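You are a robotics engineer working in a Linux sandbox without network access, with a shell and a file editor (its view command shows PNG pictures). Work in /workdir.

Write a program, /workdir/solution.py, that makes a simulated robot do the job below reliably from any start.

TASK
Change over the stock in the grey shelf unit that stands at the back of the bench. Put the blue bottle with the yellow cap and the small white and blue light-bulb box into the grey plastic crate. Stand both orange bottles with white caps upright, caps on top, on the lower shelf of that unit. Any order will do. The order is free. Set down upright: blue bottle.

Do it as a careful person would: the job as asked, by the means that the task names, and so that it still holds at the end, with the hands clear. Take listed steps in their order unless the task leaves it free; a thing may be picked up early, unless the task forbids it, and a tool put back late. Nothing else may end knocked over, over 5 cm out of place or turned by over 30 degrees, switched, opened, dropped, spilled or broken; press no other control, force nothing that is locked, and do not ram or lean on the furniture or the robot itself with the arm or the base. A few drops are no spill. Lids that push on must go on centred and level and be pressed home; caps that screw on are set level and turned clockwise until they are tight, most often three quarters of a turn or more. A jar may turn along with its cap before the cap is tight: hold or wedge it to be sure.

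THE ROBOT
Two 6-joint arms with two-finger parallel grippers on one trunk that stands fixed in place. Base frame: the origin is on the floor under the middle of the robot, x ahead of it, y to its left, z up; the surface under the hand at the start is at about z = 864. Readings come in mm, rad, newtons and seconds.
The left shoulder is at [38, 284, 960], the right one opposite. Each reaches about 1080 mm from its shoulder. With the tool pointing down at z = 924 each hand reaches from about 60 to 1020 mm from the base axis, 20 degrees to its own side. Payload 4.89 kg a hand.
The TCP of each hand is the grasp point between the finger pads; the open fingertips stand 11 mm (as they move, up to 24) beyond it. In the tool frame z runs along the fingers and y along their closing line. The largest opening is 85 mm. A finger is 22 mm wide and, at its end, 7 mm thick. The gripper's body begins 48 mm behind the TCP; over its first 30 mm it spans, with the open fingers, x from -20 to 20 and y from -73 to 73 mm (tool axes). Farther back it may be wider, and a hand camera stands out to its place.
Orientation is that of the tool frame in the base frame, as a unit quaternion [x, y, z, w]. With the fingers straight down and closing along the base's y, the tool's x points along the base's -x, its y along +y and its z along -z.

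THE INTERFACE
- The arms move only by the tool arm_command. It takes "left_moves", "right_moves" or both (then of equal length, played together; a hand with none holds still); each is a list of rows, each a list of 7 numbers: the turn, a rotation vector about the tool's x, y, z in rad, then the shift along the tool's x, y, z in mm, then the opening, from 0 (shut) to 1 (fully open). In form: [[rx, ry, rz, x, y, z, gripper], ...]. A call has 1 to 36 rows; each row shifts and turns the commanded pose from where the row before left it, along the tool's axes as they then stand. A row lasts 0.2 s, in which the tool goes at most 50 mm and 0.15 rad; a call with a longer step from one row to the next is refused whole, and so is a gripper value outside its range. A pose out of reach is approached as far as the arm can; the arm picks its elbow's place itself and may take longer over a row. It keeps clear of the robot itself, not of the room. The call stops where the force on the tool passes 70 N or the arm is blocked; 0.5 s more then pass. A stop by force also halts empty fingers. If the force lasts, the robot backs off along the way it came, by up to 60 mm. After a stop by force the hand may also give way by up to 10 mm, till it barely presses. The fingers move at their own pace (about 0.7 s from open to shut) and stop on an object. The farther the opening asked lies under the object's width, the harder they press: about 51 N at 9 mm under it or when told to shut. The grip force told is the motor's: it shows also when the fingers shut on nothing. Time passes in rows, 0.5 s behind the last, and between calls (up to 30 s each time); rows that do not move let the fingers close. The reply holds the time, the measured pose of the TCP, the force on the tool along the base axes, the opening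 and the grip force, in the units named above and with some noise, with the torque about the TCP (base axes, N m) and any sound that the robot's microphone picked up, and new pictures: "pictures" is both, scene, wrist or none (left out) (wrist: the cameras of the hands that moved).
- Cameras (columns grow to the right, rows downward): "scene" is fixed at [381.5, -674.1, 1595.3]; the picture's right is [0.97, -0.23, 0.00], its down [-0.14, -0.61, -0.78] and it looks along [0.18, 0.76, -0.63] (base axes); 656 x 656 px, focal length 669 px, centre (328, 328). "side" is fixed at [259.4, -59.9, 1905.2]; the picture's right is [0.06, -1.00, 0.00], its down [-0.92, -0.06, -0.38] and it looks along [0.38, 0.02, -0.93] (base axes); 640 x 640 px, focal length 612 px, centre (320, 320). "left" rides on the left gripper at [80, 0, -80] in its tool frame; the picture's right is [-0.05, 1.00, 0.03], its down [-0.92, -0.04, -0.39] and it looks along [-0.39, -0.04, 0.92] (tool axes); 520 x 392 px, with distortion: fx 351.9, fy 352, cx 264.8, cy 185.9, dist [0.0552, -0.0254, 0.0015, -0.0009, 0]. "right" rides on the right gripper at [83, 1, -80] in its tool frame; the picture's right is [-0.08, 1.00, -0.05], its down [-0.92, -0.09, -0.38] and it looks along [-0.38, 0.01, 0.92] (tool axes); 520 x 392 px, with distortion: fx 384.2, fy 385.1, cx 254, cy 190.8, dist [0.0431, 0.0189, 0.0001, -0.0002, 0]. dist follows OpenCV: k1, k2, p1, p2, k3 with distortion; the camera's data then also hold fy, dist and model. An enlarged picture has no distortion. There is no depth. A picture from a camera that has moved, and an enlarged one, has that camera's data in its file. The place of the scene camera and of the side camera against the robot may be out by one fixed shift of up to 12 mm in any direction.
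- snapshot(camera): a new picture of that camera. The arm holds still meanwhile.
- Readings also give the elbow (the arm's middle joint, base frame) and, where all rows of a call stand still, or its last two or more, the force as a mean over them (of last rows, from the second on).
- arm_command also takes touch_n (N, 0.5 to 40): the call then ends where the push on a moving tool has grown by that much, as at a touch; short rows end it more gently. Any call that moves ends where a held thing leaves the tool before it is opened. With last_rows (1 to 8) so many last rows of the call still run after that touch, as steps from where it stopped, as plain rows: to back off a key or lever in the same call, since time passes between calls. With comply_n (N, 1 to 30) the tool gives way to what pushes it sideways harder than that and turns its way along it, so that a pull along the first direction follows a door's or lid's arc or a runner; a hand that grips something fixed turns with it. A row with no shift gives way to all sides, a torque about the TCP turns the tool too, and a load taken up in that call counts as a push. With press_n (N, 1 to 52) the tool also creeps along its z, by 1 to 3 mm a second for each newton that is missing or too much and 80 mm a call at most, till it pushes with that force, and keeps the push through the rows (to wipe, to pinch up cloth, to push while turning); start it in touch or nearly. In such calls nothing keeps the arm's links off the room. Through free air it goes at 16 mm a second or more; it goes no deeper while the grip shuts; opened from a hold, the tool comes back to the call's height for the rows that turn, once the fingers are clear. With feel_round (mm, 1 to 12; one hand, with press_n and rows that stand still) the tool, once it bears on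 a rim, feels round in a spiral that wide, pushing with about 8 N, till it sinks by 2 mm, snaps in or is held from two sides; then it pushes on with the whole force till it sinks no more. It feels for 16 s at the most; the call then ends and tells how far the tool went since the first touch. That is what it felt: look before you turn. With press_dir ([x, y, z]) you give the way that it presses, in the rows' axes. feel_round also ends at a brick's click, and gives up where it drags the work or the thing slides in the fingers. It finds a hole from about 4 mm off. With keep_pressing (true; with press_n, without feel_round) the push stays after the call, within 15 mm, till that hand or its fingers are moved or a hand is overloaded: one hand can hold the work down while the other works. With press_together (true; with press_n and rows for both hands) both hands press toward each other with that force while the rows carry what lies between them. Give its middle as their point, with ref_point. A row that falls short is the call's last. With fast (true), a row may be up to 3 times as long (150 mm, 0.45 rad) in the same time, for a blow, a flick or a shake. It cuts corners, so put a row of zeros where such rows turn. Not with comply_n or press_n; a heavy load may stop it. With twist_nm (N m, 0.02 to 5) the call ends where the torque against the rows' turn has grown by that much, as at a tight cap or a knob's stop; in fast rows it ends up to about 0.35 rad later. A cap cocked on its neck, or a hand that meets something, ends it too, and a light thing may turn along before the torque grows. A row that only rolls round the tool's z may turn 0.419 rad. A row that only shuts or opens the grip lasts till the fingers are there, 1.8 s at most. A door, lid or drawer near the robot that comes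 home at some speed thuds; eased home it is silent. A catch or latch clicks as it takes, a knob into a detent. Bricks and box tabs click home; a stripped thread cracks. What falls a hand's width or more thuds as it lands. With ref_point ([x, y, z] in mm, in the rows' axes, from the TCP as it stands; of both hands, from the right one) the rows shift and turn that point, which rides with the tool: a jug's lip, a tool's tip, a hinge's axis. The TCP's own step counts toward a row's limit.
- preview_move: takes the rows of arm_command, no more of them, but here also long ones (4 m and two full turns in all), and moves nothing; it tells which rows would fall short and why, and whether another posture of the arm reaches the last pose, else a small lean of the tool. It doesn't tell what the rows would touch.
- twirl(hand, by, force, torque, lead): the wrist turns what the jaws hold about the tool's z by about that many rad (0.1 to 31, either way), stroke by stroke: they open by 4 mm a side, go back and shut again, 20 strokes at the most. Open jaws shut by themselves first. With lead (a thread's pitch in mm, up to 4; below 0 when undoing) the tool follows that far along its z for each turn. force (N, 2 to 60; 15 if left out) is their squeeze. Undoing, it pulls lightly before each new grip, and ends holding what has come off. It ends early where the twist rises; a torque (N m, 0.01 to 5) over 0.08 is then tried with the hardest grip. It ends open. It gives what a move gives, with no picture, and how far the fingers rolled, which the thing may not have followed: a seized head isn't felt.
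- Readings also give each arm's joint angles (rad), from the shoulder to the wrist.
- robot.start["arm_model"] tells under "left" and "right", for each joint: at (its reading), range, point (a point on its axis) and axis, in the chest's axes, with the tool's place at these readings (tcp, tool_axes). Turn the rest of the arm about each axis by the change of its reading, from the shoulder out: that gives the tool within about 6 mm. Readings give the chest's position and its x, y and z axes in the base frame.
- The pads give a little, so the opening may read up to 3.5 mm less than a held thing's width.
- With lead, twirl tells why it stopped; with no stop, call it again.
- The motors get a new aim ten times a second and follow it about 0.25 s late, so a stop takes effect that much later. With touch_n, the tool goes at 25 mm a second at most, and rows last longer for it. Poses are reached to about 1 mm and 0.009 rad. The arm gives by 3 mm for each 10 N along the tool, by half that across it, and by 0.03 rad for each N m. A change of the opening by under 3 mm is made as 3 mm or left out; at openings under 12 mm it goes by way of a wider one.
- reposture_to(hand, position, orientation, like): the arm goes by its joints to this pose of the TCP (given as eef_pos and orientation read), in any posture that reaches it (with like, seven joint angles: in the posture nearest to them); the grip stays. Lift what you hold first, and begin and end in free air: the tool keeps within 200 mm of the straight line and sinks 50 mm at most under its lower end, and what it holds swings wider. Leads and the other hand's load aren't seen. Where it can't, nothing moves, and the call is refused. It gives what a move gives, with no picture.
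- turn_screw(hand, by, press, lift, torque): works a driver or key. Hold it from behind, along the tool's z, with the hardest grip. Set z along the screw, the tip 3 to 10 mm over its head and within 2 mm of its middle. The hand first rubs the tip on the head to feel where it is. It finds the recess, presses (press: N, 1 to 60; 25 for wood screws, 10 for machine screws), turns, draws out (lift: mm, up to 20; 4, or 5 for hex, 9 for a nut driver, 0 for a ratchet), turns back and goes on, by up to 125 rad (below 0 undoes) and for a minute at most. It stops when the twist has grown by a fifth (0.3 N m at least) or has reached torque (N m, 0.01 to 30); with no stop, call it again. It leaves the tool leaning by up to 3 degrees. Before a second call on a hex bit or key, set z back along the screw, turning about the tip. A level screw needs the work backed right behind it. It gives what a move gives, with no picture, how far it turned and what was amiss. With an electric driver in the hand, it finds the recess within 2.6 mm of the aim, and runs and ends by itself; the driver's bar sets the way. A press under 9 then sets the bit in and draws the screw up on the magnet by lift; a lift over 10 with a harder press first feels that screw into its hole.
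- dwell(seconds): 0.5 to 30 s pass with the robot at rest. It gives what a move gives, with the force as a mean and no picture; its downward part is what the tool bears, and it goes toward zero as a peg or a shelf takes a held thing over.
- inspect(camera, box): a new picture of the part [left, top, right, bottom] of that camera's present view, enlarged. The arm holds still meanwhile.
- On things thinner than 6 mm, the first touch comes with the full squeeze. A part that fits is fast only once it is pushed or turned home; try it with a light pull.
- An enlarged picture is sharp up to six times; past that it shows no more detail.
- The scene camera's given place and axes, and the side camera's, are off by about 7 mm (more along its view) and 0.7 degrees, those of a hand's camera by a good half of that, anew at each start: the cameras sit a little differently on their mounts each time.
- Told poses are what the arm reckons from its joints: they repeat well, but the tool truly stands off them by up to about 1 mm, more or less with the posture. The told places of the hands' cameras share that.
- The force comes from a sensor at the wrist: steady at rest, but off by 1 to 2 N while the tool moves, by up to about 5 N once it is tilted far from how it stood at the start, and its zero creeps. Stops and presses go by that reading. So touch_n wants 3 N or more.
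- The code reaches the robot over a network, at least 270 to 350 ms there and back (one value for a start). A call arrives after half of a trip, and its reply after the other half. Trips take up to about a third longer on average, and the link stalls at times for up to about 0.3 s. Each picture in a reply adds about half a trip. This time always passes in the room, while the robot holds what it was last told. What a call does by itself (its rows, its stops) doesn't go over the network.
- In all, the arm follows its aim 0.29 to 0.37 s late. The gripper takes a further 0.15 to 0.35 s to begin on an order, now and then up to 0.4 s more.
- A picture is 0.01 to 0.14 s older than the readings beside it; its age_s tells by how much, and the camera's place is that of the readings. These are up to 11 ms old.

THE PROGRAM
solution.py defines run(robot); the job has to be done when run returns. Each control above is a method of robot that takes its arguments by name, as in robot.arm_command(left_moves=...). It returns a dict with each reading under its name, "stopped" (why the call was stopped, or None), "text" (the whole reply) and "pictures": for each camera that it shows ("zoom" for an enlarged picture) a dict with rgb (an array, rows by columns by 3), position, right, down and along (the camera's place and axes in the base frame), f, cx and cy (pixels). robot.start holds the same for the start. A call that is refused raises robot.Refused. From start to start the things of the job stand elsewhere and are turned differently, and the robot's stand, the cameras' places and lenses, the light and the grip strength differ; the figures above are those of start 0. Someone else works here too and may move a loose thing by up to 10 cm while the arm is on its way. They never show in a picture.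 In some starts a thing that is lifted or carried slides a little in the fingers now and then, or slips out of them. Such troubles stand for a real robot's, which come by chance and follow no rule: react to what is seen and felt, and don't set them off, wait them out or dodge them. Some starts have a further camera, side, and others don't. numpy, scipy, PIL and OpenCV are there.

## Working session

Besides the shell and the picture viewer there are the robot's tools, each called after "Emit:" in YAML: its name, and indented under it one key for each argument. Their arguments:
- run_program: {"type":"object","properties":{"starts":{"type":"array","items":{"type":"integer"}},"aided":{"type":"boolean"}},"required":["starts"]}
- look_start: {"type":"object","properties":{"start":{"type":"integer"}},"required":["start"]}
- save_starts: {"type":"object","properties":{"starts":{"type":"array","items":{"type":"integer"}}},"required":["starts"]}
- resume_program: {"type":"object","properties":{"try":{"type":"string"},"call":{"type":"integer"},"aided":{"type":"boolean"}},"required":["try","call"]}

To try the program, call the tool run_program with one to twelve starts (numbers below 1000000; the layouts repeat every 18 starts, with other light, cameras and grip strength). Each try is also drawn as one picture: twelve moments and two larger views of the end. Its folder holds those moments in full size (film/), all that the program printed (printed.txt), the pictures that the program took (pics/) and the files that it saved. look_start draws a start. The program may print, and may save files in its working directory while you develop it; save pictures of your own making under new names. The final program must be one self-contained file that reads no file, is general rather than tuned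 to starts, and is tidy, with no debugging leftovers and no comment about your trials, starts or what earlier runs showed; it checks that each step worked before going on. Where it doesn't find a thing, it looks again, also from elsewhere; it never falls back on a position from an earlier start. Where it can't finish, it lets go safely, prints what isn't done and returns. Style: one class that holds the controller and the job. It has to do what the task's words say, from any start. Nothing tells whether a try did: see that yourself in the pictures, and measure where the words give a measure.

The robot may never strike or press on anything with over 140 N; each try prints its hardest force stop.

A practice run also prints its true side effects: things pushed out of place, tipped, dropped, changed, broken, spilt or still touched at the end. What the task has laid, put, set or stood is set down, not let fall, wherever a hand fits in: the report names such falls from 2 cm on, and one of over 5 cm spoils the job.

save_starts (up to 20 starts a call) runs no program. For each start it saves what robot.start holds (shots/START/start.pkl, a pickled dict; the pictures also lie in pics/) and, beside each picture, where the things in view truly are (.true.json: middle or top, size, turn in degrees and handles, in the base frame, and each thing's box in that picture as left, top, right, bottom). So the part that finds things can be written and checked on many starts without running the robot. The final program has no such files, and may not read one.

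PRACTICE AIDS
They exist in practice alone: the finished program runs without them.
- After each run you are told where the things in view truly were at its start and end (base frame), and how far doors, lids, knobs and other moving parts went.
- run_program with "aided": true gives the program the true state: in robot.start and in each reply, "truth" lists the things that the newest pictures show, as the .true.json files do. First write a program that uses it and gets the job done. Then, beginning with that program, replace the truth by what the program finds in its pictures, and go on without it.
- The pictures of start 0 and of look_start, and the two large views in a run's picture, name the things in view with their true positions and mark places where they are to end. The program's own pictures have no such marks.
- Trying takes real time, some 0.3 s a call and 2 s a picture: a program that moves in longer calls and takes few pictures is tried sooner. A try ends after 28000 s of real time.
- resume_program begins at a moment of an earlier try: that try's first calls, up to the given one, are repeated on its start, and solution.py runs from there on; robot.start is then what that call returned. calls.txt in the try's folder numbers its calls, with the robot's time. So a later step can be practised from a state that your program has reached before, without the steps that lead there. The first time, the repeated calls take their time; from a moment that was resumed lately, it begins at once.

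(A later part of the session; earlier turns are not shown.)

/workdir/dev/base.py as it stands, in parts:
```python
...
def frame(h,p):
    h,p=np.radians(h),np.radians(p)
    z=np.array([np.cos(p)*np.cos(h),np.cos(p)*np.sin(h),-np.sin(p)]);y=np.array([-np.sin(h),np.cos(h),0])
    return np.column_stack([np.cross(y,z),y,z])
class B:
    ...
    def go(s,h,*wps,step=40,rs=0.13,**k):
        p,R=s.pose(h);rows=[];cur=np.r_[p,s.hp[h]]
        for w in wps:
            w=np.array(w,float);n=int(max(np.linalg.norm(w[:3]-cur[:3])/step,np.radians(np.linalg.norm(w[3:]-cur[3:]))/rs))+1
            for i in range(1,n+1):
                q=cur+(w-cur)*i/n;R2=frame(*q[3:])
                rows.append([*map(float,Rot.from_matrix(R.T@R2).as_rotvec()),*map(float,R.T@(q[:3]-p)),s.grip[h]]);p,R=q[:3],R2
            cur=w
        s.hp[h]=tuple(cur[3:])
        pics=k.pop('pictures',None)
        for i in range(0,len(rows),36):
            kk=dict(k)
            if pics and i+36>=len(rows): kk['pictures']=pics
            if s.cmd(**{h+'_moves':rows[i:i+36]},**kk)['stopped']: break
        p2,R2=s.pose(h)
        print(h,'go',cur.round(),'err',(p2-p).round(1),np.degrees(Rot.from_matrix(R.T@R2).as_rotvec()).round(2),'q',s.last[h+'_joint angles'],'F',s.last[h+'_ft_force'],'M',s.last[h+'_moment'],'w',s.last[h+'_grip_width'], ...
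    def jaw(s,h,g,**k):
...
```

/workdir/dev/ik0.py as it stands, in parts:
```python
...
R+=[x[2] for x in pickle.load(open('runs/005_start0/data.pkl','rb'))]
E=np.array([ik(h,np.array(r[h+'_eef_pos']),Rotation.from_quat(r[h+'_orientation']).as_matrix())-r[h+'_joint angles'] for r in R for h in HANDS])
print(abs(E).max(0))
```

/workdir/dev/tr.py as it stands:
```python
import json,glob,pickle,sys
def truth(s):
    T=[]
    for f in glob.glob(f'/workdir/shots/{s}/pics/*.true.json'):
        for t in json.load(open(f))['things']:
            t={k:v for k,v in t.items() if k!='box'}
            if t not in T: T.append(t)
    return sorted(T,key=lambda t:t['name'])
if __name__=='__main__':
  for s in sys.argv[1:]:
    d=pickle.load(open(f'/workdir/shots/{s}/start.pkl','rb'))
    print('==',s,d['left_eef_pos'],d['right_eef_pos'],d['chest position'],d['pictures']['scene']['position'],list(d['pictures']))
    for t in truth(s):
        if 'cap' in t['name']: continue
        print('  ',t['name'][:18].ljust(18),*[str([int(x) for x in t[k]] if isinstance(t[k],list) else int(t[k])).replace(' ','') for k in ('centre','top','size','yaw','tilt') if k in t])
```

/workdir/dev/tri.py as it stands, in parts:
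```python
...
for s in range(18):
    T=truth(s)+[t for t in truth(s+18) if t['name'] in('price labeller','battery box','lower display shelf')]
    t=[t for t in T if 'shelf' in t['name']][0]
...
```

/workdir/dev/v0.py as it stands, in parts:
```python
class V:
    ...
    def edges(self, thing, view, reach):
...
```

```bash
cd /workdir && mkdir -p old && cp src/a_head.py src/b_shapes.py old/ && python3 - <<'E'
import pickle,glob,numpy as np
D=pickle.load(open('runs/005_start0/data.pkl','rb'))
for i,d in enumerate(D):
    if d[0] in('scene','side'): p=d[1];print(i,d[0],p['rgb'].shape,p['f'],p['cx'],p['cy'],p['along'])
for f in glob.glob('shots/*/start.pkl'):
    r=pickle.load(open(f,'rb'))
    o=[]
    for c in('scene','side'):
        p=r['pictures'][c];P=np.array(p['position']);a=np.array(p['along']);o.append((P.astype(int).tolist(),(P+a*(900-P[2])/a[2])[:2].astype(int).tolist()))
    if int(f.split('/')[1])<18 or min(o[0][0][2],o[1][0][2])<1500: print(f.split('/')[1],*o)
E
cat > src/a_head.py <<'E'
"""Change over the stock of a shelf unit with a two-armed robot.

Things are found by fitting their shapes to the pictures, arm moves are planned round
them, and every pick and set-down is checked by sight and by feel.

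Lengths are in mm, angles in rad, forces in N. A pose is a 4 x 4 matrix; a thing's own
origin is the middle of its foot. The jaws always close along a level line, so the state
of a hand is (x, y, z, heading, pitch), with the pitch measured down from level.
"""
from itertools import product
from types import SimpleNamespace

import cv2
import numpy as np
from scipy.ndimage import maximum_filter1d
from scipy.spatial.transform import Rotation

DEG = np.pi / 180
UP = np.array([0.0, 0.0, 1.0])
HANDS = ("left", "right")
FULL_OPENING = 85
PAD_MIDDLE = 5  # how far the middle of the pads lies beyond the TCP
HOVER = 12  # height of a load over its support just after a lift and before a set-down
RISE = np.array([0, 0, 1, 0, 0])
STATE_MM = np.array([1, 1, 1, 250, 250])  # what each part of a state counts as a length
SHELF_TOP = 70
CRATE_FLOOR = 12

# Colours of surfaces, and for each the mix of red, green and blue that falls at its outline.
ORANGE, BLUE, YELLOW, WHITE, GREY, LABEL = range(6)
CONTRAST = np.array([[1, -.5, -.5], [-1, 0, 1], [1, 0, -1], [.2, .4, .4], [.2, .4, .4], [0, 0, 0]],
                    np.float32)


# ---- Geometry ----

inverse = np.linalg.inv


def norm(vectors):
    return np.linalg.norm(vectors, axis=-1)


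def dot(first, second):
    return np.einsum("...i,...i->...", first, second)


def unit(vectors):
    return vectors / (norm(vectors)[..., None] + 1e-9)


def level(heading):
    return np.stack([np.cos(heading), np.sin(heading), np.zeros_like(heading)], -1)


def heading_of(vectors):
    return np.arctan2(vectors[..., 1], vectors[..., 0])


def grid(*axes):
    """Every combination of the given values, one to a row."""
    return np.stack(np.meshgrid(*axes, indexing="ij"), -1).reshape(-1, len(axes)).astype(float)


def pose_from_axes(x, y, z, place):
    pose = np.zeros(np.shape(place)[:-1] + (4, 4))
    pose[..., :3, :] = np.stack([x, y, z, place], -1)
    pose[..., 3, 3] = 1
    return pose


def make_pose(place=(0, 0, 0), turn=(0, 0, 0)):
    """Poses from places and rotation vectors."""
    place, turn = np.broadcast_arrays(np.asarray(place, float), np.asarray(turn, float))
    return pose_from_axes(*np.moveaxis(Rotation.from_rotvec(turn.copy()).as_matrix(), -1, 0), place)


def level_pose(rows):
    """Poses from rows of (x, y, z, yaw)."""
    return make_pose(rows[..., :3], rows[..., 3:] * UP)


def turned(pose, vectors):
    return vectors @ np.swapaxes(pose[..., :3, :3], -1, -2)


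def placed(pose, points):
    return turned(pose, points) + (pose[..., None, :3, 3] if np.ndim(points) > 1 else pose[..., :3, 3])


def turn_of(pose):
    return Rotation.from_matrix(pose[..., :3, :3]).as_rotvec()


def along_line(start, end, step):
    """Points from start to end, both included, at most a step apart."""
    return np.linspace(start, end, int(np.ceil(norm(np.subtract(end, start)) / step)) + 1)


def solids_of(pose, blocks):
    """Blocks (lowest corner, highest corner) as solids: (way into its frame, half size, padding)."""
    return [(make_pose(-(low + high) / 2) @ inverse(pose), (high - low) / 2, 0)
            for low, high in np.array(blocks, float)]


def rod_solid(start, end, radius):
    way = unit(end - start)
    across = unit(np.cross(way, [1, 2, 3]))
    pose = pose_from_axes(way, across, np.cross(way, across), (start + end) / 2)
    return inverse(pose), np.array([norm(end - start) / 2, 0, 0]), radius


def distance_to(solids, points):
    """How far each point is from the nearest solid."""
    columns = np.ones((4, points.size // 3), np.float32)
    columns[:3] = points.reshape(-1, 3).T
    nearest = np.full(columns.shape[1], 1e3, np.float32)
    for into, half, padding in solids:
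        outside = np.maximum(abs(np.float32(into[:3]) @ columns) - np.float32(half[:, None]), 0)
        nearest = np.minimum(nearest, np.sqrt(np.einsum("ij,ij->j", outside, outside)) - padding)
    return nearest.reshape(points.shape[:-1])


def first_hit(solids, origins, rays):
    """After how many of its own lengths each ray meets a solid."""
    nearest = np.full(len(rays), np.inf)
    for into, half, padding in solids:
        slope = 1 / (into[:3, :3] @ rays.T + 1e-9)
        middle = -placed(into, np.atleast_2d(origins)).T * slope
        spread = (half[:, None] + padding) * abs(slope)
        enter, leave = (middle - spread).max(0), (middle + spread).min(0)
        nearest = np.where((enter < leave) & (enter > 0), np.minimum(nearest, enter), nearest)
    return nearest


E
cat > src/b_shapes.py <<'E'
# ---- Shapes of the things ----

def outline_rows(first, second, first_normal, second_normal, colour):
    """Rows of two neighbouring surface points with their normals and a colour.

    An outline runs between the two wherever only one of them faces the camera."""
    parts = np.broadcast_arrays(first, second, first_normal, second_normal)
    colour = np.broadcast_to(colour, parts[0].shape[:-1])[..., None]
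    return np.concatenate([*parts, colour], -1).reshape(-1, 13).astype(np.float32)


def creases(lines, step):
    """Outline rows for straight edges that show from every side."""
    rows = []
    for start, end in lines:
        points = along_line(start, end, step)[1:-1]
        way = unit(np.subtract(end, start))
        one = unit(np.cross(way, [1, 2, 3]))
        other = np.cross(way, one)
        rows += [outline_rows(points, points, one, other, GREY),
                 outline_rows(points, points, other, -one, GREY)]
    return np.vstack(rows)


def cuboid(low, high, colour, step):
    """Outline rows and surface rows (point, normal times area, colour) of a block."""
    middle, half = np.add(low, high) / 2, np.diag(np.subtract(high, low) / 2)
    outline, surface = [], []
    for axis, sign in product(range(3), (1, -1)):
        out, across, way = sign * half[axis], half[axis - 1], half[axis - 2]
        for side in (across, -across):
            points = middle + out + side + along_line(-way, way, step)[1:-1]
            outline.append(outline_rows(points, points, unit(out), unit(side), colour))
        area = norm(across) * norm(way) / 4
        surface += [[*middle + out + a * across + b * way, *unit(out) * area, colour]
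                    for a, b in product((-.8, -.27, .27, .8), repeat=2)]
    return np.vstack(outline), np.array(surface, np.float32)


def bottle(sections, label):
    """Outline and surface rows of a bottle.

    Sections are (z, half width, half thickness, squareness, colour); the label on both
    flat faces is (half width, lowest z, highest z)."""
    sections = np.array(sections, float)
    rings = [np.linspace(a, b, int(norm(b[:2] - a[:2]) // 8) + 1, endpoint=False)
             for a, b in zip(sections, sections[1:])]
    colour = np.concatenate([[ring[0, 4]] * len(ring) for ring in rings])
    z, wide, thick, power = np.vstack(rings).T[:4, :, None]
    angle = np.arange(40) * np.pi / 20
    cos, sin = np.cos(angle), np.sin(angle)
    radius = (abs(cos) ** power + abs(sin) ** power) ** (-1 / power)
    points = np.stack([wide * radius * cos, thick * radius * sin, z + 0 * cos], -1)
    around = (np.roll(points, -1, 1) - np.roll(points, 1, 1)) / 2
    rises = unit(np.diff(points, axis=0))
    normals = unit(np.cross(around, np.vstack([rises[:1], rises]) + np.vstack([rises, rises[-1:]])))
    areas = norm(np.cross(around, np.gradient(points, axis=0)))[..., None]
    colour = np.where((abs(points[..., 0]) < label[0]) & (z > label[1]) & (z < label[2]),
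                      LABEL, colour[:, None])
    outline = np.vstack([
        outline_rows(points, np.roll(points, 1, 1), normals, np.roll(normals, 1, 1), colour),
        outline_rows(points[:-1], points[1:], normals[:-1], normals[1:], colour[:-1])[::2]])
    surface = np.dstack([points, 3 * normals * areas, colour]).reshape(-1, 7)[::3]
    return outline[outline[:, 12] != LABEL], surface.astype(np.float32)


def shelf_outline():
    lines = [((-80, -307, z), (-80, 307, z)) for z in (52, SHELF_TOP, 382, 400)]
    lines += [((88, -307, z), (88, 307, z)) for z in (SHELF_TOP, 400, 500)]
    for y in (-308.5, 308.5):
        lines += [((-80, y, 0), (-80, y, 500)), ((-80, y, 500), (89, y, 500)),
                  ((89, y, SHELF_TOP), (89, y, 500))]
    return creases(lines, 25)


def crate_outline():
    lines = [((x, -125, 110), (x, 125, 110)) for x in (-155, 155)]
    lines += [((-155, y, 110), (155, y, 110)) for y in (-125, 125)]
    return np.vstack([creases(lines, 16), cuboid((-164, -134, 96), (164, 134, 109), GREY, 16)[0]])


def balls_in(low, high):
    """Balls (x, y, z, radius) that fill a block: large ones inside, small ones along its edges."""
    balls = []
    for radius, faces in (((high - low).min() / 2, 0), (6, 2)):
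        first, last = low + radius, high - radius
        centres = grid(*[along_line([a], [b], 28)[:, 0] for a, b in zip(first, last)])
        centres = centres[(np.isclose(centres, first) | np.isclose(centres, last)).sum(1) >= faces]
        balls += [[*centre, radius + 1] for centre in centres]
    return balls


def shape(looks, blocks, holds=()):
    """All that is known of a kind of thing, in its own frame.

    A hold is (height, axis that the jaws close along or None if it is round, width, opening
    to ask for, merit)."""
    blocks = np.array(blocks, float)
    return SimpleNamespace(
        outline=looks[0], surface=looks[1], blocks=blocks, middle=UP * blocks[-1, 1] / 2,
        corners=np.vstack([grid(*block.T) for block in blocks]),
        balls=np.vstack([balls_in(*block) for block in blocks]),
        holds=[SimpleNamespace(point=UP * height, axis=axis, width=width, shut=shut, merit=merit)
               for height, axis, width, shut, merit in holds])


# The unit's x points into it. Its frame also carries the bench and the room that the arms
# keep out of: the wall, the racks to the left and the equipment on the bench to the right.
SHELF, CRATE = "shelf unit", "crate"
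CLEANERS = ("first orange bottle", "second orange bottle")
GEL, BULB, BATTERIES = "blue bottle", "light-bulb box", "battery box"
BENCH = [[(-680, -1300, -60), (200, 350, 0)]]
KEEP_OUT = [[(90, -2000, 0), (300, 2000, 1500)], [(-340, 500, -500), (90, 2000, 1500)],
            [(-240, -1300, 0), (90, -390, 130)], [(-200, -1300, 0), (90, -390, 300)],
            [(-680, -1300, 0), (90, -715, 70)]]
CLEANER_SHAPE = shape(
    bottle([(0, 30, 12, 2.8, ORANGE), (0, 39, 19, 2.8, ORANGE), (4, 43, 22.5, 2.8, ORANGE),
            (25, 42, 22, 2.8, ORANGE), (100, 37.5, 19.5, 2.8, ORANGE), (150, 40, 21, 2.8, ORANGE),
            (175, 38, 21, 2.8, ORANGE), (185, 32, 19, 2.5, ORANGE), (192, 20, 16, 2.2, LABEL),
            (200, 15, 15, 2, LABEL), (200, 18.5, 18.5, 2, GREY), (229, 18.3, 18.3, 2, GREY),
            (230, 17, 17, 2, GREY), (230, 0, 0, 2, GREY)], (36, 37, 163)),
    [[(-43, -22.5, 0), (43, 22.5, 184)], [(-18, -18, 184), (18, 18, 230)]],
    [(215, None, 37, 0, 0), (150, 1, 42, 0, 0), (110, 0, 76, 0, -8)])
SHAPES = {
    SHELF: shape((shelf_outline(), None), [
        [(-80, -307, 52), (88, 307, SHELF_TOP)], [(-80, -307, 382), (88, 307, 400)],
        [(-80, -310, 0), (90, -307, 500)], [(-80, 307, 0), (90, 310, 500)],
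        [(88, -310, 0), (90, 310, 500)]]),
    CRATE: shape((crate_outline(), None), [
        [(-160, -130, 0), (160, 130, CRATE_FLOOR)],
        [(-165, -135, 0), (-154, 135, 110)], [(154, -135, 0), (165, 135, 110)],
        [(-165, -135, 0), (165, -124, 110)], [(-165, 124, 0), (165, 135, 110)]]),
    CLEANERS[0]: CLEANER_SHAPE,
    CLEANERS[1]: CLEANER_SHAPE,
    GEL: shape(
        bottle([(0, 28, 12, 2.5, BLUE), (0, 37, 20, 2.5, BLUE), (3, 40, 22.5, 2.5, BLUE),
                (115, 40, 22.5, 2.5, BLUE), (170, 13, 13, 2, LABEL), (175, 12, 12, 2, LABEL),
                (175, 15, 15, 2, YELLOW), (192, 15, 15, 2, YELLOW), (193, 14, 14, 2, YELLOW),
                (193, 7, 7, 2, LABEL), (215, 3, 3, 2, LABEL)], (35, 12, 112)),
        [[(-40, -22.5, 0), (40, 22.5, 122)], [(-30, -19, 122), (30, 19, 148)],
         [(-15, -15, 148), (15, 15, 215)]],
        [(184, None, 30, 0, 0), (102, 1, 45, 0, 0), (95, 0, 79, 0, -8)]),
    BULB: shape(cuboid((-30, -30, 0), (30, 30, 115), WHITE, 10), [[(-30, -30, 0), (30, 30, 115)]],
                [(height, axis, 60, 53, 0) for height in (30, 58, 85) for axis in (0, 1)]),
    BATTERIES: shape(cuboid((-47, -26, 0), (47, 26, 40), ORANGE, 10), [[(-48, -26, 0), (48, 26, 40)]]),
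}


E
cat > src/c_robot.py <<'E'
# ---- Shape of the robot ----

TRUNK = [[(-200, -560, 700), (190, 560, 800)], [(-120, -30, 800), (-60, 30, 1450)],
         [(-190, -110, 1420), (10, 110, 1700)],
         [(-15, 345, 800), (135, 495, 1030)], [(-15, -495, 800), (135, -345, 1030)]]
# The ranges of the six joints, less the stretched elbow and the flat wrist.
JOINT_RANGES = np.array([(-2.8, 2.8), (-1.0, 1.8), (.3, 2.7), (-1.0, 4.6), (.25, 2.89), (-3.0, 3.0)])
LINK_RADII = (65, 62, 65, 48, 50, 50)
# Balls along the arm: link, share of its length, radius.
ARM_BALLS = np.array([(link, share, LINK_RADII[link])
                      for link, *span in ((1, .5, 1, 4), (2, .5, .9, 2), (3, .1, .9, 9), (4, -.1, 1, 4),
                                          (5, -.2, .7, 3))
                      for share in np.linspace(*span)])


def tool_pose(states):
    heading, pitch = states[..., 3], states[..., 4:]
    along = level(heading) * np.cos(pitch) - UP * np.sin(pitch)
    closing = level(heading + np.pi / 2)
    return pose_from_axes(np.cross(closing, along), closing, along, states[..., :3])


def arm_at(hand, states):
    """The arm's corners from shoulder to wrist, its joint angles, and their room to spare as a length."""
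    side = 1 if hand == "right" else -1
    x, y, z, tcp = np.moveaxis(tool_pose(states)[..., :3, :], -1, 0)
    shoulder = np.array([60, -420 * side, 960])
    wrist = tcp - 242 * z - shoulder
    reach = np.maximum(norm(wrist[..., :2]), 135)
    swing = heading_of(wrist) - np.arcsin(side * 134 / reach)
    ahead, inward = level(swing), level(swing + side * np.pi / 2)
    lean = np.arctan2(-dot(z, ahead), -z[..., 2])
    last_link = ahead * np.cos(lean)[..., None] - UP * np.sin(lean)[..., None]
    knuckle = wrist - 100 * last_link
    out, high = dot(knuckle, ahead), knuckle[..., 2]
    upper, fore = 425, 392
    bend = np.arccos(np.clip((out ** 2 + high ** 2 - upper ** 2 - fore ** 2) / (2 * upper * fore), -1, 1))
    lift = np.arctan2(out, high) - np.arctan2(fore * np.sin(bend), upper + fore * np.cos(bend))
    elbow = upper * (ahead * np.sin(lift)[..., None] + UP * np.cos(lift)[..., None])
    joints = np.stack([swing, lift, bend, lift + bend - lean, np.arccos(np.clip(dot(z, inward), -1, 1)),
                       np.arctan2(dot(last_link, y), -dot(last_link, x))], -1)
    spare = np.minimum(joints - JOINT_RANGES[:, 0], JOINT_RANGES[:, 1] - joints).min(-1)
    spare = np.minimum(spare, 3.0 - abs(states[..., 3] - swing))
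    corners = np.stack([0 * wrist, 138 * inward, elbow + 138 * inward, elbow + 7 * inward,
                        knuckle - 127 * inward, knuckle, wrist], -2)
    return SimpleNamespace(corners=shoulder + corners, joints=joints,
                           spare=np.minimum(200 * spare, reach - 190))


def arm_balls(corners):
    link, share = ARM_BALLS[:, 0].astype(int), ARM_BALLS[:, 1:2]
    return corners[..., link, :] * (1 - share) + corners[..., link + 1, :] * share


def hand_balls(opening, camera):
    """Balls (x, y, z, radius) that cover a gripper and its camera, in the tool frame."""
    jaw = opening / 2
    tip = np.sqrt(57 ** 2 - (jaw - 4.5) ** 2) - 31.5
    quarter = [((7, jaw + 4, tip - 4), (7, jaw + 5, tip - 34), 4.5),
               ((11, jaw + 9, tip - 45), (9, jaw + 25, tip - 52), 9.5),
               ((8, .7 * jaw + 37, tip - 66), (8, 64, tip - 99), 11),
               ((9, .4 * jaw + 8, -60), (9, .4 * jaw + 8, -60), 11),
               ((19, 19, -119), (19, 19, -119), 15)]
    rods = [(flip * start, flip * end, radius)
            for flip in grid((1, -1), (1, -1), [1]) for start, end, radius in quarter]
    case = placed(camera, -13 * UP)
    rods += [((0, 0, -68), (0, 0, -68), 20), ((0, -30, -88), (0, 30, -88), 21),
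             ((0, 0, -140), (0, 0, -180), 43), ((0, 0, -220), (0, 0, -262), 48),
             ((-44, -10, -98), (-44, 10, -98), 15), ((-44, -10, -113), (-44, 10, -113), 15),
             ((-38, 0, -180), (-38, 0, -180), 14), ((42, 0, -122), case, 12), (case, case, 23)]
    return np.array([[*centre, radius] for start, end, radius in rods
                     for centre in along_line(start, end, 2 * radius)])


def unwound(hand, states):
    """The same states with their headings within half a turn of the arm's own."""
    states = np.array(states, float)
    swing = arm_at(hand, states).joints[..., 0]
    states[..., 3] = swing + (states[..., 3] - swing + np.pi) % (2 * np.pi) - np.pi
    return states


def backed(states, distance):
    """The states drawn back along the fingers."""
    states = np.array(states, float)
    states[..., :3] -= distance * tool_pose(states)[..., :3, 2]
    return states


def apart(first, second):
    return norm((first - second) * STATE_MM)


def between(start, end, step):
    return along_line(start * STATE_MM, end * STATE_MM, step) / STATE_MM


E
```

```text
12 scene (656, 656, 3) 668.8 328.0 328.0 [ 0.176   0.7553 -0.6314]
13 side (640, 640, 3) 611.7 320.0 320.0 [ 0.3754  0.0226 -0.9266]
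28 scene (656, 656, 3) 1462.5 -4.4 717.2 [ 0.176   0.7553 -0.6314]
3 ([268, -739, 1639], [659, -97]) ([230, -290, 2253], [714, -82])
8 ([569, 697, 1627], [651, -97]) ([534, 116, 1988], [688, -109])
5 ([-312, 993, 2138], [606, -69]) ([325, -110, 2076], [669, -106])
17 ([450, 786, 1523], [658, -191]) ([515, -32, 1991], [650, -26])
9 ([313, 774, 1596], [672, 24]) ([24, 1320, 2021], [724, 24])
2 ([21, 923, 1741], [801, -116]) ([453, -224, 1936], [707, 78])
11 ([621, -544, 1671], [747, 178]) ([509, 207, 1943], [717, 105])
13 ([440, -803, 1541], [636, 151]) ([442, 96, 1969], [653, 17])
6 ([440, -429, 1816], [796, 113]) ([403, 158, 1941], [746, 20])
14 ([465, 1048, 1238], [677, -535]) ([326, -1142, 1295], [802, 1122])
7 ([582, -642, 1555], [646, 221]) ([451, -62, 1914], [725, 56])
0 ([381, -674, 1595], [575, 157]) ([259, -59, 1905], [666, -35])
10 ([445, -950, 1766], [726, 314]) ([469, 64, 1965], [780, 35])
15 ([510, 676, 1653], [654, -100]) ([392, -37, 1965], [755, -38])
32 ([273, 1111, 1850], [617, -27]) ([461, 1032, 1287], [654, -379])
12 ([-1032, 1030, 2046], [730, 737]) ([281, 417, 2088], [598, 794])
16 ([173, -840, 1378], [634, 273]) ([-124, -1489, 1607], [670, 465])
4 ([474, -574, 1572], [715, 215]) ([371, 66, 1906], [757, 104])
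1 ([583, -738, 1519], [644, 492]) ([192, 1493, 1873], [633, -4])
34 ([304, -866, 1441], [594, 201]) ([104, -1534, 1717], [573, 358])
```

```bash
cd /workdir && cat >> src/c_robot.py <<'E'
def camera_pose(picture):
    return pose_from_axes(*(np.array(picture[key], float) for key in ("right", "down", "along", "position")))


def comfort(room):
    """The merit of having so much free room: it falls steeply as the room runs out."""
    return -100 / (np.clip(room, 0, 30) + 2)


E
cat > src/d_class.py <<'E'
class Changeover:
    """The controller of both arms and the job that they do."""

    def __init__(self, robot):
        self.robot = robot
        self.reading = robot.start
        self.random = np.random.default_rng(0)
        self.cameras = robot.start["pictures"]
        self.fixed_cameras = [camera for camera in self.cameras if camera not in HANDS]
        self.lenses = {hand: inverse(self.tool(hand)) @ camera_pose(self.cameras[hand]) for hand in HANDS}
        self.mounts = {camera: np.eye(4) for camera in self.cameras}  # corrections to their told poses
        self.openings = dict.fromkeys(HANDS, FULL_OPENING)
        self.poses = {}  # where each thing was last seen
        self.missing = set(SHAPES)
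        self.load = None  # the grasp on the thing that is being held

    # ---- Readings and commands ----

    def tool(self, hand):
        return make_pose(self.reading[hand + "_eef_pos"],
                         Rotation.from_quat(self.reading[hand + "_orientation"]).as_rotvec())

    def state(self, hand):
        _, closing, along, place = self.tool(hand)[:3].T
        heading = heading_of(closing) - np.pi / 2
        return unwound(hand, [*place, heading, np.arctan2(-along[2], along @ level(heading))])

    def command(self, hand, steps, **options):
        """Sends rows of turns and shifts, and tells why they were stopped, if they were."""
        rows = [[*map(float, step), float(self.openings[hand] / FULL_OPENING)] for step in steps]
        self.reading = self.robot.arm_command(**{hand + "_moves": rows}, **options)
        if self.load:
            self.poses[self.load.name] = self.tool(self.load.hand) @ self.load.grip
        return self.reading["stopped"]

    def set_jaws(self, hand, opening):
        self.openings[hand] = min(opening, FULL_OPENING)
        self.command(hand, np.zeros((3, 6)))

    def weigh(self, hand):
        """The downward force on the resting tool."""
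        self.command(hand, np.zeros((3, 6)))
        return -self.reading.get(hand + "_mean force", self.reading[hand + "_ft_force"])[2]

    def follow(self, hand, path, pace=33, **options):
        """Runs along a path, slowly where there is little room, and tells why it stopped, if it did."""
        pace = np.minimum(np.maximum(self.present_room(hand)(path[1:]).min(1), 5), pace)
        joint_steps = abs(np.diff(arm_at(hand, path).joints, axis=0)).max(1)
        times = np.r_[0, np.cumsum(np.maximum(apart(path[1:], path[:-1]) / pace, joint_steps / .14))]
        ticks = np.linspace(0, times[-1], int(times[-1]) + 2)
        poses = tool_pose(np.column_stack([np.interp(ticks, times, part) for part in path.T]))
        poses[0] = self.tool(hand)
        moves = inverse(poses[:-1]) @ poses[1:]
        steps = np.c_[turn_of(moves), moves[:, :3, 3]]
        for part in np.array_split(steps, len(steps) // 36 + 1):
            stopped = self.command(hand, part, **options)
            if stopped:
                return stopped
        return "the arm fell short" if apart(self.state(hand), path[-1]) > 15 else None

    def move(self, hand, goal, stop_short=0, **options):
        """Goes to a state by a free way, or to within so much of it along that way."""
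        path = self.route(self.present_room(hand), self.state(hand), goal)
        if path is None:
            raise RuntimeError(f"the {hand} hand found no free way")
        to_go = np.cumsum(apart(path[1:], path[:-1])[::-1])
        path = path[:max(2, 1 + np.count_nonzero(to_go >= stop_short))]
        stopped = self.follow(hand, path, 22 if self.load else 33, **options)
        if stopped:
            raise RuntimeError(stopped)

    # ---- Free ways ----

    def solids(self, without=()):
        return [solid for name, pose in self.poses.items() if name not in without
                for solid in solids_of(pose, SHAPES[name].blocks)]

    def arm_solids(self, hand, state):
        corners = [*arm_at(hand, state).corners, backed(state, 70)[:3]]
        return [rod_solid(*rod) for rod in zip(corners, corners[1:], LINK_RADII + (95,))]

    def obstacles(self, hand, without=()):
        """All that a hand has to keep clear of; a bottle not yet seen may stand anywhere on the bench."""
        other = HANDS[hand == "left"]
        solids = self.solids(without) + solids_of(np.eye(4), TRUNK) + self.arm_solids(other, self.state(other))
        if SHELF not in self.poses:
            return solids + solids_of(np.eye(4), [[(250, -2000, 0), (2000, 2000, 1110)]])
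        unseen = [] if len(self.poses) > 2 else [[(-660, -1300, 0), (0, 330, 240)]]
        return solids + solids_of(self.poses[SHELF], BENCH + KEEP_OUT + unseen)

    def room(self, hand, opening, solids, load=None):
        """A function that tells, for states of a hand, the room left round each part of arm and load."""
        balls = hand_balls(opening, self.lenses[hand])
        outermost = balls[balls[:, 3] > 10]
        if load:
            carried = SHAPES[load.name].balls.copy()
            carried[:, :3] = placed(load.grip, carried[:, :3])
            balls, outermost = np.vstack([balls, carried]), np.vstack([outermost, carried[::4]])
        radii = np.r_[balls[:, 3], ARM_BALLS[:, 2]]

        def room_at(states):
            arm, tool = arm_at(hand, states), tool_pose(states)
            centres = np.concatenate([placed(tool, balls[:, :3]), arm_balls(arm.corners)], 1)
            parts = [distance_to(solids, centres) - radii, arm.spare]
            for link in (1, 3):
                rod = (arm.corners[:, link + 1] - arm.corners[:, link])[:, None]
                offsets = placed(tool, outermost[:, :3]) - arm.corners[:, link, None]
                offsets -= np.clip(dot(offsets, rod) / dot(rod, rod), 0, 1)[..., None] * rod
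                parts.append((norm(offsets) - outermost[:, 3]).min(1) - LINK_RADII[link] + 8)
            return np.column_stack(parts)
        return room_at

    def present_room(self, hand):
        load = self.load if self.load and self.load.hand == hand else None
        opening = min(self.reading[hand + "_grip_width"], FULL_OPENING)
        return self.room(hand, opening, self.obstacles(hand, [load.name] if load else []), load)

    def route(self, room, start, goal):
        """A path of closely spaced states that keeps the widest margin that can be had, or None."""
        ends = np.array([start, goal])
        at_ends = room(ends).min(1) - 1.5
        straight = np.vstack([between(start, goal, 5), goal])
        if apart(start, goal) < 100 and room(straight).min() > min(*at_ends, 20):
            return straight
        for margin, widening in ((30, .2), (20, .08), (13, .04), (7, .01)):
            def clear(states):
                needed = (at_ends + widening * apart(states[:, None], ends)).min(1)
                return room(states).min(1) > np.minimum(needed, margin)

            if clear(straight).all():
                return straight
            path = self.connect(clear, [self.way_out(room, end, margin + 5) for end in ends])
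            if path is not None:
                return self.shortened(clear, path)
        return None

    @staticmethod
    def way_out(room, state, wanted):
        """Small steps from a tight place toward more room."""
        nudges = grid(*[(0, 1, -1)] * 5)
        nudges = 5 * unit(nudges[abs(nudges).sum(1) <= 2]) / STATE_MM
        path = [state]
        for _ in range(50):
            gaps = room(path[-1] + nudges)
            best = np.exp(-gaps / 2.5).sum(1).argmin()
            if best == 0 or gaps[0].min() > wanted:
                break
            path.append(path[-1] + nudges[best])
        return path

    def connect(self, clear, seeds):
        """Grows a random tree from each of two paths until they meet; the path from root to root."""
        trees = [SimpleNamespace(states=seed, parents=list(range(-1, len(seed) - 1))) for seed in seeds]

        def grow(tree, target):
            nearest = int(apart(np.array(tree.states), target).argmin())
            line = between(tree.states[nearest], target, 8)[:60]
            free = np.argmin(np.r_[clear(line), False])
            for state in line[:free][:0:-5][::-1]:
                tree.states.append(state)
                tree.parents.append(nearest)
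                nearest = len(tree.states) - 1
            return nearest

        def to_root(tree, node):
            return [] if node < 0 else [tree.states[node]] + to_root(tree, tree.parents[node])

        for attempt in range(300):
            one, other = trees[attempt % 2], trees[1 - attempt % 2]
            around = one.states[self.random.integers(len(one.states))]
            scatter = self.random.choice([40, 100, 200]) * (self.random.normal(size=5) + RISE / 2)
            tips = [grow(one, around + scatter / STATE_MM)]
            tips.append(grow(other, one.states[tips[0]]))
            if apart(one.states[tips[0]], other.states[tips[1]]) < 1e-3:
                corners = to_root(one, tips[0])[::-1] + to_root(other, tips[1])
                corners = corners[::-1] if attempt % 2 else corners
                return np.vstack([between(a, b, 8) for a, b in zip(corners, corners[1:])])
        return None

    def shortened(self, clear, path):
        """Straightens stretches of a path, in all of its parts or in some."""
        for attempt in range(120):
            first, last = np.sort(self.random.choice(len(path), 2, replace=False))
            straight = np.linspace(path[first], path[last], last - first + 1)
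            stretch = (np.where(self.random.random(5) < .4, straight, path[first:last + 1]) if attempt % 2
                       else np.vstack([between(path[first], path[last], 8), path[last]]))
            if clear(stretch).all():
                path = np.vstack([path[:first], stretch, path[last + 1:]])
        return path

    # ---- Where to look from ----

    def middle(self, name):
        return placed(self.poses[name], SHAPES[name].middle)

    def work_area(self):
        """Points that should stay in sight: the things, or at first what the fixed cameras point at."""
        if SHELF in self.poses:
            return np.vstack([placed(self.poses[SHELF], grid((-450, -50), (-250, 0, 250), [120])),
                              *map(self.middle, self.poses)])
        poses = np.array([camera_pose(self.cameras[camera]) for camera in self.fixed_cameras])
        aims = poses[:, :3, 3] + poses[:, :3, 2] * (1000 - poses[:, 2:3, 3]) / poses[:, 2:3, 2]
        return np.clip(aims.mean(0), (500, -900, 0), (900, 900, 1000)) + grid((-200, 200), (-250, 0, 250), (-100, 200))

    def stand_aside(self, hand):
        """Parks a hand facing the work, where it hides least of it from the fixed cameras."""
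        side = 1 if hand == "left" else -1
        bearing, distance, height = grid(np.array([20, 50, 80]) * DEG * side, (400, 500), (1230, 1400)).T
        places = (60, 420 * side, 0) + level(bearing) * distance[:, None] + UP * height[:, None]
        work = self.work_area()
        states = unwound(hand, np.c_[places, heading_of(work.mean(0) - places), 0 * height + 55 * DEG])
        eyes = np.repeat([self.cameras[camera]["position"] for camera in self.fixed_cameras], len(work), 0)
        rays = np.tile(work, (len(self.fixed_cameras), 1)) - eyes
        merits = comfort(self.present_room(hand)(states).min(1))
        for number, state in enumerate(states):
            arm = self.arm_solids(hand, state)
            merits[number] += min(distance_to(arm, work).min(), 600) / 150
            merits[number] -= 10 * np.mean(first_hit(arm, eyes, rays) < 1)
        merits += apart(states, self.state(hand)) < 60
        if apart(states[merits.argmax()], self.state(hand)) >= 60:
            self.move(hand, states[merits.argmax()])

    def viewpoint(self, hand, target, heading, pitch, distance):
        """A free state from which the hand's camera sees a point, as near as may be to the view asked for."""
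        views = grid(heading + np.arange(-90, 91, 15) * DEG, np.arange(30, 106, 15) * DEG,
                     distance + np.arange(-50, 451, 100))
        states = np.c_[np.zeros((len(views), 3)), views[:, :2]]
        eyes = tool_pose(states) @ self.lenses[hand]
        rays = views[:, 2:] * turned(eyes, np.array([0, -.1, 1]))
        states[:, :3] = target - rays - eyes[:, :3, 3]
        states = unwound(hand, states)
        cost = norm((views - (heading, pitch, distance)) * (1, 2, .004))
        cost += 3 * (first_hit(solids_of(self.poses[SHELF], SHAPES[SHELF].blocks), target - rays, rays) < 1)
        cost[self.present_room(hand)(states).min(1) < 33] = np.inf
        return states[cost.argmin()] if np.isfinite(cost.min()) else None

E
cat > src/f_job.py <<'E'
    # ---- Choosing grasps and places ----

    def upright(self, name):
        return self.poses[name][2, 2] > np.cos(10 * DEG)

    def done(self, name):
        if name in self.missing:
            return False
        if name in CLEANERS:
            x, y, z = placed(inverse(self.poses[SHELF]), self.poses[name][:3, 3])
            return self.upright(name) and abs(x) < 55 and abs(y) < 285 and abs(z - SHELF_TOP) < 15
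        x, y, z = placed(inverse(self.poses[CRATE]), self.middle(name))
        return (name == BULB or self.upright(name)) and abs(x) < 140 and abs(y) < 110 and z < 130

    def ways_to_hold(self, hand, name, hold):
        """The states in which the jaws close squarely on a hold."""
        pose = self.poses[name]
        if hold.axis is None:
            headings = np.arange(24) * 15 * DEG if self.upright(name) else heading_of(pose[:3, 2]) + np.array([0, np.pi])
        elif abs(pose[2, hold.axis]) < .3:
            headings = heading_of(pose[:3, hold.axis]) + np.array([.5, -.5]) * np.pi
        else:
            headings = []
        pitches = np.array([0, 8, 16, 30, 45, 60, 75, 90, 98, 106]) * DEG
        return unwound(hand, backed(grid(*placed(pose, hold.point)[:, None], headings, pitches), PAD_MIDDLE))

    def grasps(self, hand, name):
        """The grasps that a hand has room for: the best two headings for each hold and pitch."""
        others, itself = self.obstacles(hand, [name]), solids_of(self.poses[name], SHAPES[name].blocks)
        for hold in SHAPES[name].holds:
            states = self.ways_to_hold(hand, name, hold)
            opening = min(hold.width + 30, FULL_OPENING)
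            room = self.room(hand, opening, others)
            gaps = np.array([room(backed(states, distance)).min(1) for distance in (0, 10, 25, 50)])
            free = (gaps[:2].min(0) > 1) & (self.room(hand, opening, itself)(states).min(1) > -1)
            merits = hold.merit + comfort(gaps).mean(0)
            for pitch in np.unique(states[free, 4]):
                alike = np.flatnonzero(free & (states[:, 4] == pitch))
                for number in alike[np.argsort(-gaps[:, alike].sum(0))[:2]]:
                    yield SimpleNamespace(
                        name=name, hand=hand, hold=hold, opening=opening, state=states[number],
                        grip=inverse(tool_pose(states[number])) @ self.poses[name], merit=merits[number])

    def places_for(self, name, final):
        """Points where a thing could stand and their merits: where it belongs, or on the bench meanwhile."""
        if not final:
            points = grid(np.arange(-540, -180, 45), np.arange(-600, 250, 45), [0])
            return placed(self.poses[SHELF], points), -25 - norm(points - (-400, -100, 0)) / 100
        if name in CLEANERS:
            points = grid((-25, -5), np.arange(-240, 241, 20), [SHELF_TOP])
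            return placed(self.poses[SHELF], points), points[:, 0] / 40
        points = grid(np.arange(-100, 101, 25), np.arange(-70, 71, 35), [CRATE_FLOOR])
        return placed(self.poses[CRATE], points), (abs(points[:, 0]) - 100) / 50

    def choose_spot(self, grasp, final, near):
        """The best state in which to set down what a grasp holds, with its merit, or None."""
        hand, name = grasp.hand, grasp.name
        ups = np.vstack([grasp.grip[:3, :3].T, -grasp.grip[:3, :3].T]) if name == BULB else grasp.grip[None, :3, 2]
        up = ups[np.argmax(ups @ tool_pose(near)[2, :3])]
        pitch = np.arctan2(-up[2], -up[0])
        points, merits = self.places_for(name, final)
        neighbours = self.solids([name, SHELF, CRATE] if final else [name])
        merits = merits + (np.minimum(distance_to(neighbours, points + 30 * UP), 180) - 180) / 30
        turns = grid([0], [0], [0], np.arange(24) * 15 * DEG, [pitch])
        corners = placed(tool_pose(turns) @ grasp.grip, SHAPES[name].corners)
        turns[:, :3] = -np.c_[corners[..., :2].mean(1), corners[..., 2].min(1)]
        states = unwound(hand, (np.pad(points, ((0, 0), (0, 2)))[:, None] + turns).reshape(-1, 5))
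        merits = np.repeat(merits, len(turns)) - np.sqrt(apart(states, near)) / 12
        reachable = arm_at(hand, states).spare > 10
        states, merits = states[reachable], merits[reachable]

        solids = self.obstacles(hand, [name])
        centres, radii = placed(grasp.grip, SHAPES[name].balls[:, :3]), SHAPES[name].balls[:, 3]
        raised = centres + up * np.maximum(0, 30 - (centres @ up - radii + turns[0, 2]))[:, None]
        gaps = (distance_to(solids, placed(tool_pose(states), raised)) - radii).min(1)
        room = self.room(hand, grasp.opening, solids)
        for height in (0, HOVER + 5):
            open_still = gaps > 4
            gaps[open_still] = np.minimum(gaps[open_still], room(states[open_still] + height * RISE).min(1))
        if not np.any(gaps > 4):
            return None
        merits = np.where(gaps > 4, merits + comfort(gaps), -np.inf)
        return SimpleNamespace(state=states[merits.argmax()], merit=merits.max())

    def lift_path(self, grasp):
        """The way up from a grasp. A lying bottle is first raised about its foot, which bears half its weight."""
        path = grasp.state[None]
        axis = self.poses[grasp.name][:3, 2]
        room = self.room(grasp.hand, grasp.hold.width, self.obstacles(grasp.hand, [grasp.name]))
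        if grasp.hold.axis is None and axis[2] < .3:
            closing = level(grasp.state[3] + np.pi / 2)
            angles = np.arange(0, 46, 1.5)[:, None] * DEG * np.sign(np.cross(axis, UP) @ closing)
            heel = self.poses[grasp.name][:3, 3] - 20 * UP
            places = placed(make_pose(heel, angles * closing), grasp.state[:3] - heel)
            path = np.c_[places + abs(angles) * 8 * UP, grasp.state[3:] + angles * (0, 1)]
            free = room(path + HOVER * RISE).min(1) > np.minimum(3 + np.arange(len(path)), 20)
            path = path[:max(1, np.argmin(np.r_[free, False]))]
        return np.vstack([path, between(path[-1], path[-1] + HOVER * RISE, 3)])

    def plan(self, name):
        """The best grasp on a thing, judged with the set-down that follows it, or None."""
        for final in (True, False):
            options = []
            for grasp in sorted((g for hand in HANDS for g in self.grasps(hand, name)), key=lambda g: -g.merit):
                spot = self.choose_spot(grasp, final, grasp.state)
                if spot:
                    lifted = self.lift_path(grasp)[-1]
                    room = self.room(grasp.hand, grasp.hold.width, self.obstacles(grasp.hand, [name]), grasp)
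                    grasp.merit += spot.merit + comfort(room(lifted[None]).min()) - comfort(HOVER)
                    options.append((grasp, room, lifted, spot.state + HOVER * RISE))
                if len(options) == 16:
                    break
            for grasp, *way in sorted(options, key=lambda option: -option[0].merit)[:3]:
                if self.route(*way) is not None:
                    return grasp
        return None

    def next_grasp(self):
        """The first thing in the order of work that is easy to move; failing that, the easiest."""
        order = [BULB, *sorted(CLEANERS, key=lambda name: name in self.poses and not self.upright(name)), GEL]
        plans = []
        for name in order:
            grasp = None if name in self.missing or self.done(name) else self.plan(name)
            if grasp and grasp.merit > -24:
                return grasp
            plans += [grasp] if grasp else []
        return max(plans, key=lambda grasp: grasp.merit, default=None)

    # ---- Picking and placing ----

    def check_grip(self):
        hand, hold, name = self.load.hand, self.load.hold, self.load.name
        if self.reading[hand + "_grip_width"] < hold.width / 4 or self.reading[hand + "_grip_force"] < 1.5:
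            self.load = None
            self.missing.add(name)
            raise RuntimeError(f"the {name} is not in the hand")

    def pick(self, grasp):
        """Closes in on a thing, looking afresh at each step, then grips and lifts it."""
        hand, name = grasp.hand, grasp.name
        for distance in (130, 50, 0):
            station = backed(grasp.state, distance)
            room = self.room(hand, grasp.opening, self.obstacles(hand, [name]))(station[None]).min()
            if distance and room < distance / 8:
                continue
            if room < -2:
                raise RuntimeError(f"there is no room to take the {name}")
            if self.openings[hand] != grasp.opening:
                self.set_jaws(hand, grasp.opening)
            self.move(hand, station, **({} if distance else {"touch_n": 10}))
            self.observe(self.look([hand] + (self.fixed_cameras if distance else [])))
            states = self.ways_to_hold(hand, name, grasp.hold)
            offsets = apart(states, grasp.state)
            if name in self.missing or offsets.min(initial=np.inf) > (25 if distance else 12):
                raise RuntimeError(f"the {name} is not where it was")
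            grasp.state = states[offsets.argmin()]
        self.move(hand, grasp.state, touch_n=10)
        self.set_jaws(hand, grasp.hold.width + 6)
        self.set_jaws(hand, grasp.hold.shut)
        grasp.grip = inverse(self.tool(hand)) @ self.poses[name]
        path = self.lift_path(grasp)
        self.load = grasp
        self.check_grip()
        stopped = self.follow(hand, path, 8)
        self.check_grip()
        if stopped:
            raise RuntimeError(stopped)

    def carry(self, final):
        """Brings the load to just over a free spot, seeing on the way how it sits in the hand."""
        hand = self.load.hand
        target = self.state(hand)
        for _ in range(8):
            self.check_grip()
            self.observe(self.look([hand, *self.fixed_cameras]))
            spot = self.choose_spot(self.load, final, target)
            if spot is None:
                raise RuntimeError(f"there is no place for the {self.load.name} as it is held")
            target = spot.state
            to_go = apart(self.state(hand), target + HOVER * RISE)
            if to_go < 12:
                return
            self.move(hand, target + HOVER * RISE, stop_short=170 if to_go > 260 else 0)
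        raise RuntimeError(f"the {self.load.name} does not come to rest in the hand")

    def set_down(self, depth=HOVER + 20):
        """Lowers the load until its support takes the weight."""
        hand = self.load.hand
        lowest = self.state(hand) - depth * RISE
        hanging = self.weigh(hand)
        for _ in range(5):
            stopped = self.follow(hand, np.linspace(self.state(hand), lowest, 10), 1.5, touch_n=3.5)
            relief = hanging - self.weigh(hand)
            self.check_grip()
            if relief > (.4 if self.load.name == BULB else 2.5):
                return
            if not stopped:
                break
        raise RuntimeError(f"the {self.load.name} met no support")

    def let_go(self):
        """Opens the jaws by degrees and draws the hand clear."""
        grasp, self.load = self.load, None
        for opening in (self.reading[grasp.hand + "_grip_width"] + 6, grasp.opening):
            self.set_jaws(grasp.hand, opening)
        self.withdraw(grasp.hand)

    def withdraw(self, hand):
        """Draws an empty hand back along its fingers as far as is free, then on to where it has room."""
        room, state = self.present_room(hand), self.state(hand)
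        line = between(state, backed(state, 120), 5)
        gaps = room(line).min(1)
        free = gaps > np.minimum(np.maximum.accumulate(gaps) - 2, 20)
        line = line[:np.argmin(np.r_[free, False])]
        stopped = self.follow(hand, np.vstack([line, self.way_out(room, line[-1], 30)]))
        if stopped:
            raise RuntimeError(stopped)

    # ---- The job ----

    def transfer(self, grasp):
        self.pick(grasp)
        for final in (True, True, False):
            if self.load and self.attempt(self.carry, final) and self.attempt(self.set_down):
                break
        else:
            if self.load:
                self.attempt(self.set_down, 400)
        if self.load:
            self.let_go()
            self.observe(self.look([grasp.hand, *self.fixed_cameras]))

    def attempt(self, step, *arguments):
        """Runs a step and tells whether it worked."""
        try:
            step(*arguments)
        except (RuntimeError, self.robot.Refused) as trouble:
            print(f"{step.__name__}: {trouble}")
            return False
        return True

    def run(self):
        if self.attempt(self.survey):
            for _ in range(14):
                self.attempt(self.take_stock)
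                grasp = self.next_grasp()
                if grasp is None:
                    break
                if not self.attempt(self.transfer, grasp):
                    self.attempt(self.withdraw, grasp.hand)
                self.attempt(self.stand_aside, grasp.hand)
        undone = [name for name in (*CLEANERS, GEL, BULB) if not self.done(name)]
        print("Not done: " + ", ".join(undone) if undone else "The stock is changed over.")


E
cat > src/g_tail.py <<'E'
def run(robot):
    Changeover(robot).run()
E
cat > dev/fake.py <<'E'
import sys,pickle,time;sys.path.insert(0,'/workdir/dev')
from tr import truth
exec(compile(''.join(open(f'/workdir/src/{f}.py').read() for f in ('a_head','b_shapes','c_robot','d_class','f_job')),'all','exec'))
np.set_printoptions(suppress=True,precision=1,linewidth=170)
lp=lambda *a:level_pose(np.array([*a[:3],a[3]*DEG]))
def layout(s):
    P={}
    for t in truth(s)+[t for t in truth(s+18) if t['name']=='xx']:
        n=t['name']
        if n=='lower display shelf': P[SHELF]=lp(*(np.array(t['top'])-70*UP),t['yaw']+90)
        elif 'centre' in t and 'cap' not in n:
            k={'bathroom cleaner bottle':CLEANERS[t['tilt']>45],'battery box':BATTERIES,'boxed bulb':BULB,'grey tote':CRATE,'toilet gel bottle':GEL}[n]
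            P[k]=lp(*t['centre'],t['yaw'])@make_pose(turn=(-t['tilt']*DEG,0,0))@make_pose((0,0,-t['size'][2]/2))
    return P
def rand_layout(seed):
    r=np.random.default_rng(seed);U=r.uniform
    sh=inverse(lp(U(-1030,-860),U(-195,-10),-U(850,868),U(-7,7)))
    while True:
        P={SHELF:sh,CRATE:sh@lp(U(-470,-297),U(-142,162),0,U(-180,180)),GEL:sh@lp(U(-49,55),U(-28,241),70,U(-180,180)),BULB:sh@lp(U(-43,40),U(-267,22),70,U(-180,180)),
         CLEANERS[0]:sh@lp(U(-600,-320),U(-643,-64),0,U(-180,180)),BATTERIES:sh@lp(U(-580,-305),U(-610,-320),0,U(-180,180))}
        ok=norm(P[GEL][:2,3]-P[BULB][:2,3])>100
        for n in P:
            if n==SHELF: continue
            pts=placed(P[n],SHAPES[n].outline[:,:3]);pts[:,2]=P[n][2,3]+(60 if n==CRATE else 30)
            if distance_to([s for m in P if m!=n for s in solids_of(P[m],SHAPES[m].blocks)],pts).min()<(4 if n in(GEL,BULB) else 20): ok=False
        if ok: break
    P[CLEANERS[1]]=P[CRATE]@lp(0,-52,35,-90)@make_pose(turn=(-np.pi/2,0,0))@make_pose((0,0,-113))
    return P
class Fake:
    class Refused(Exception): pass
    def __init__(s,n):
        s.start=pickle.load(open(f'/workdir/shots/{n}/start.pkl','rb'));s.r=dict(s.start);s.t=0;s.touch=False
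    def arm_command(s,touch_n=None,**k):
        (key,rows),=k.items();h=key[:-6];r=s.r=dict(s.r);r['stopped']=None;assert 1<=len(rows)<=36
        T=make_pose(r[h+'_eef_pos'],Rotation.from_quat(r[h+'_orientation']).as_rotvec());J=s.job
        for row in rows:
            assert norm(np.array(row[:3]))<=.15 and norm(np.array(row[3:6]))<=50,row
            T=T@make_pose(row[3:6],row[:3]);s.t+=.2
            if J.load and touch_n:
                c=placed(T@J.load.grip,SHAPES[J.load.name].corners)
                if distance_to(J.obstacles(h,[J.load.name]),c).min()<=0: r['stopped']='touch';s.touch=True;break
        if not J.load: s.touch=False
        r[h+'_eef_pos']=T[:3,3];r[h+'_orientation']=Rotation.from_matrix(T[:3,:3]).as_quat();s.t+=.8
        w=rows[-1][6]*85;r[h+'_grip_width']=w or J.cur.hold.width;r[h+'_grip_force']=7;r[h+'_ft_force']=[0,0,5.*s.touch]
        return r
sd=lambda s:np.r_[s[:3],s[3:]/DEG].round().astype(int)
class J(Changeover):
    def look(s,c): return []
    def observe(s,v): pass
    def take_stock(s): pass
    def survey(s):
        for h in HANDS: s.stand_aside(h)
        s.poses=s.P;s.missing=set()
        for h in HANDS: s.stand_aside(h)
    def transfer(s,g):
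        s.cur=g;s.log=[];print(f'  {g.name[:6]:6} {g.hand[0]} z{g.hold.point[2]:.0f} {sd(g.state)[3:]} m{g.merit:.0f} arc{len(s.lift_path(g))-6}',end=' ')
        try: super().transfer(g)
        finally: print(' '.join(s.log))
    def set_down(s,*a):
        super().set_down(*a);n=s.load.name
        s.log.append(f'-> {sd(s.state(s.load.hand))[3:]} {placed(inverse(s.poses[SHELF if n in CLEANERS else CRATE]),s.poses[n][:3,3]).round().astype(int)}')
    def follow(s,h,path,*a,**k):
        g=s.present_room(h)(path).min(1);L=apart(path[1:],path[:-1])
        if hasattr(s,'log') and (L.sum()>100 or g.min()<3 and L.sum()>35): s.log.append(f'{"L" if s.load else "e"}{L.sum():.0f}/{g.min():.0f}/{L[g[1:]<15].sum():.0f}')
        return super().follow(h,path,*a,**k)
if __name__=='__main__':
  for n in map(int,sys.argv[1:]):
    F=Fake(n if n<100 else n%12);j=F.job=J(F);j.P=layout(n) if n<100 else rand_layout(n);t=time.time();print('==',n,[k for k in SHAPES if k not in j.P] or '')
    j.poses=j.P;j.missing={k for k in SHAPES if k not in j.P}
    for h in HANDS: j.stand_aside(h)
    j.survey=lambda:None
    j.run();print(f'   cpu {time.time()-t:.0f} robot {F.t:.0f}')
E
export OMP_NUM_THREADS=1 OPENBLAS_NUM_THREADS=1; python3 dev/fake.py 0 12
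```

```text
== 0 
  light- l z85 [-17  45] m-14 arc1 e1034/32/0 L573/12/0 L157/11/7 -> [105  45] [50 70 11] e120/11/50
  first  r z150 [-89  30] m-9 arc0 e859/30/0 e50/-0/50 L403/11/0 L166/11/25 -> [-30  30] [  -5 -220   69] e120/-0/67
  blue b l z184 [15 16] m-14 arc0 e938/31/0 L781/11/0 L154/11/7 -> [-105   16] [-75  70  11] e120/8/24
Not done: second orange bottle
   cpu 6 robot 142
== 12 ['battery box']
  light- l z85 [ 0 45] m-15 arc1 e503/14/5 L474/12/5 L161/11/10 -> [105  45] [50 70 11] e120/11/50
  first  l z215 [30  0] m-9 arc0 e880/24/0 L732/11/0 L148/11/20 -> [45  0] [ -5 200  69]
  blue b l z184 [45 16] m-58 arc0 e601/56/0 L677/-3/26 L164/11/5 -> [-45  16] [-75  70  11]
Not done: second orange bottle
   cpu 5 robot 129
```

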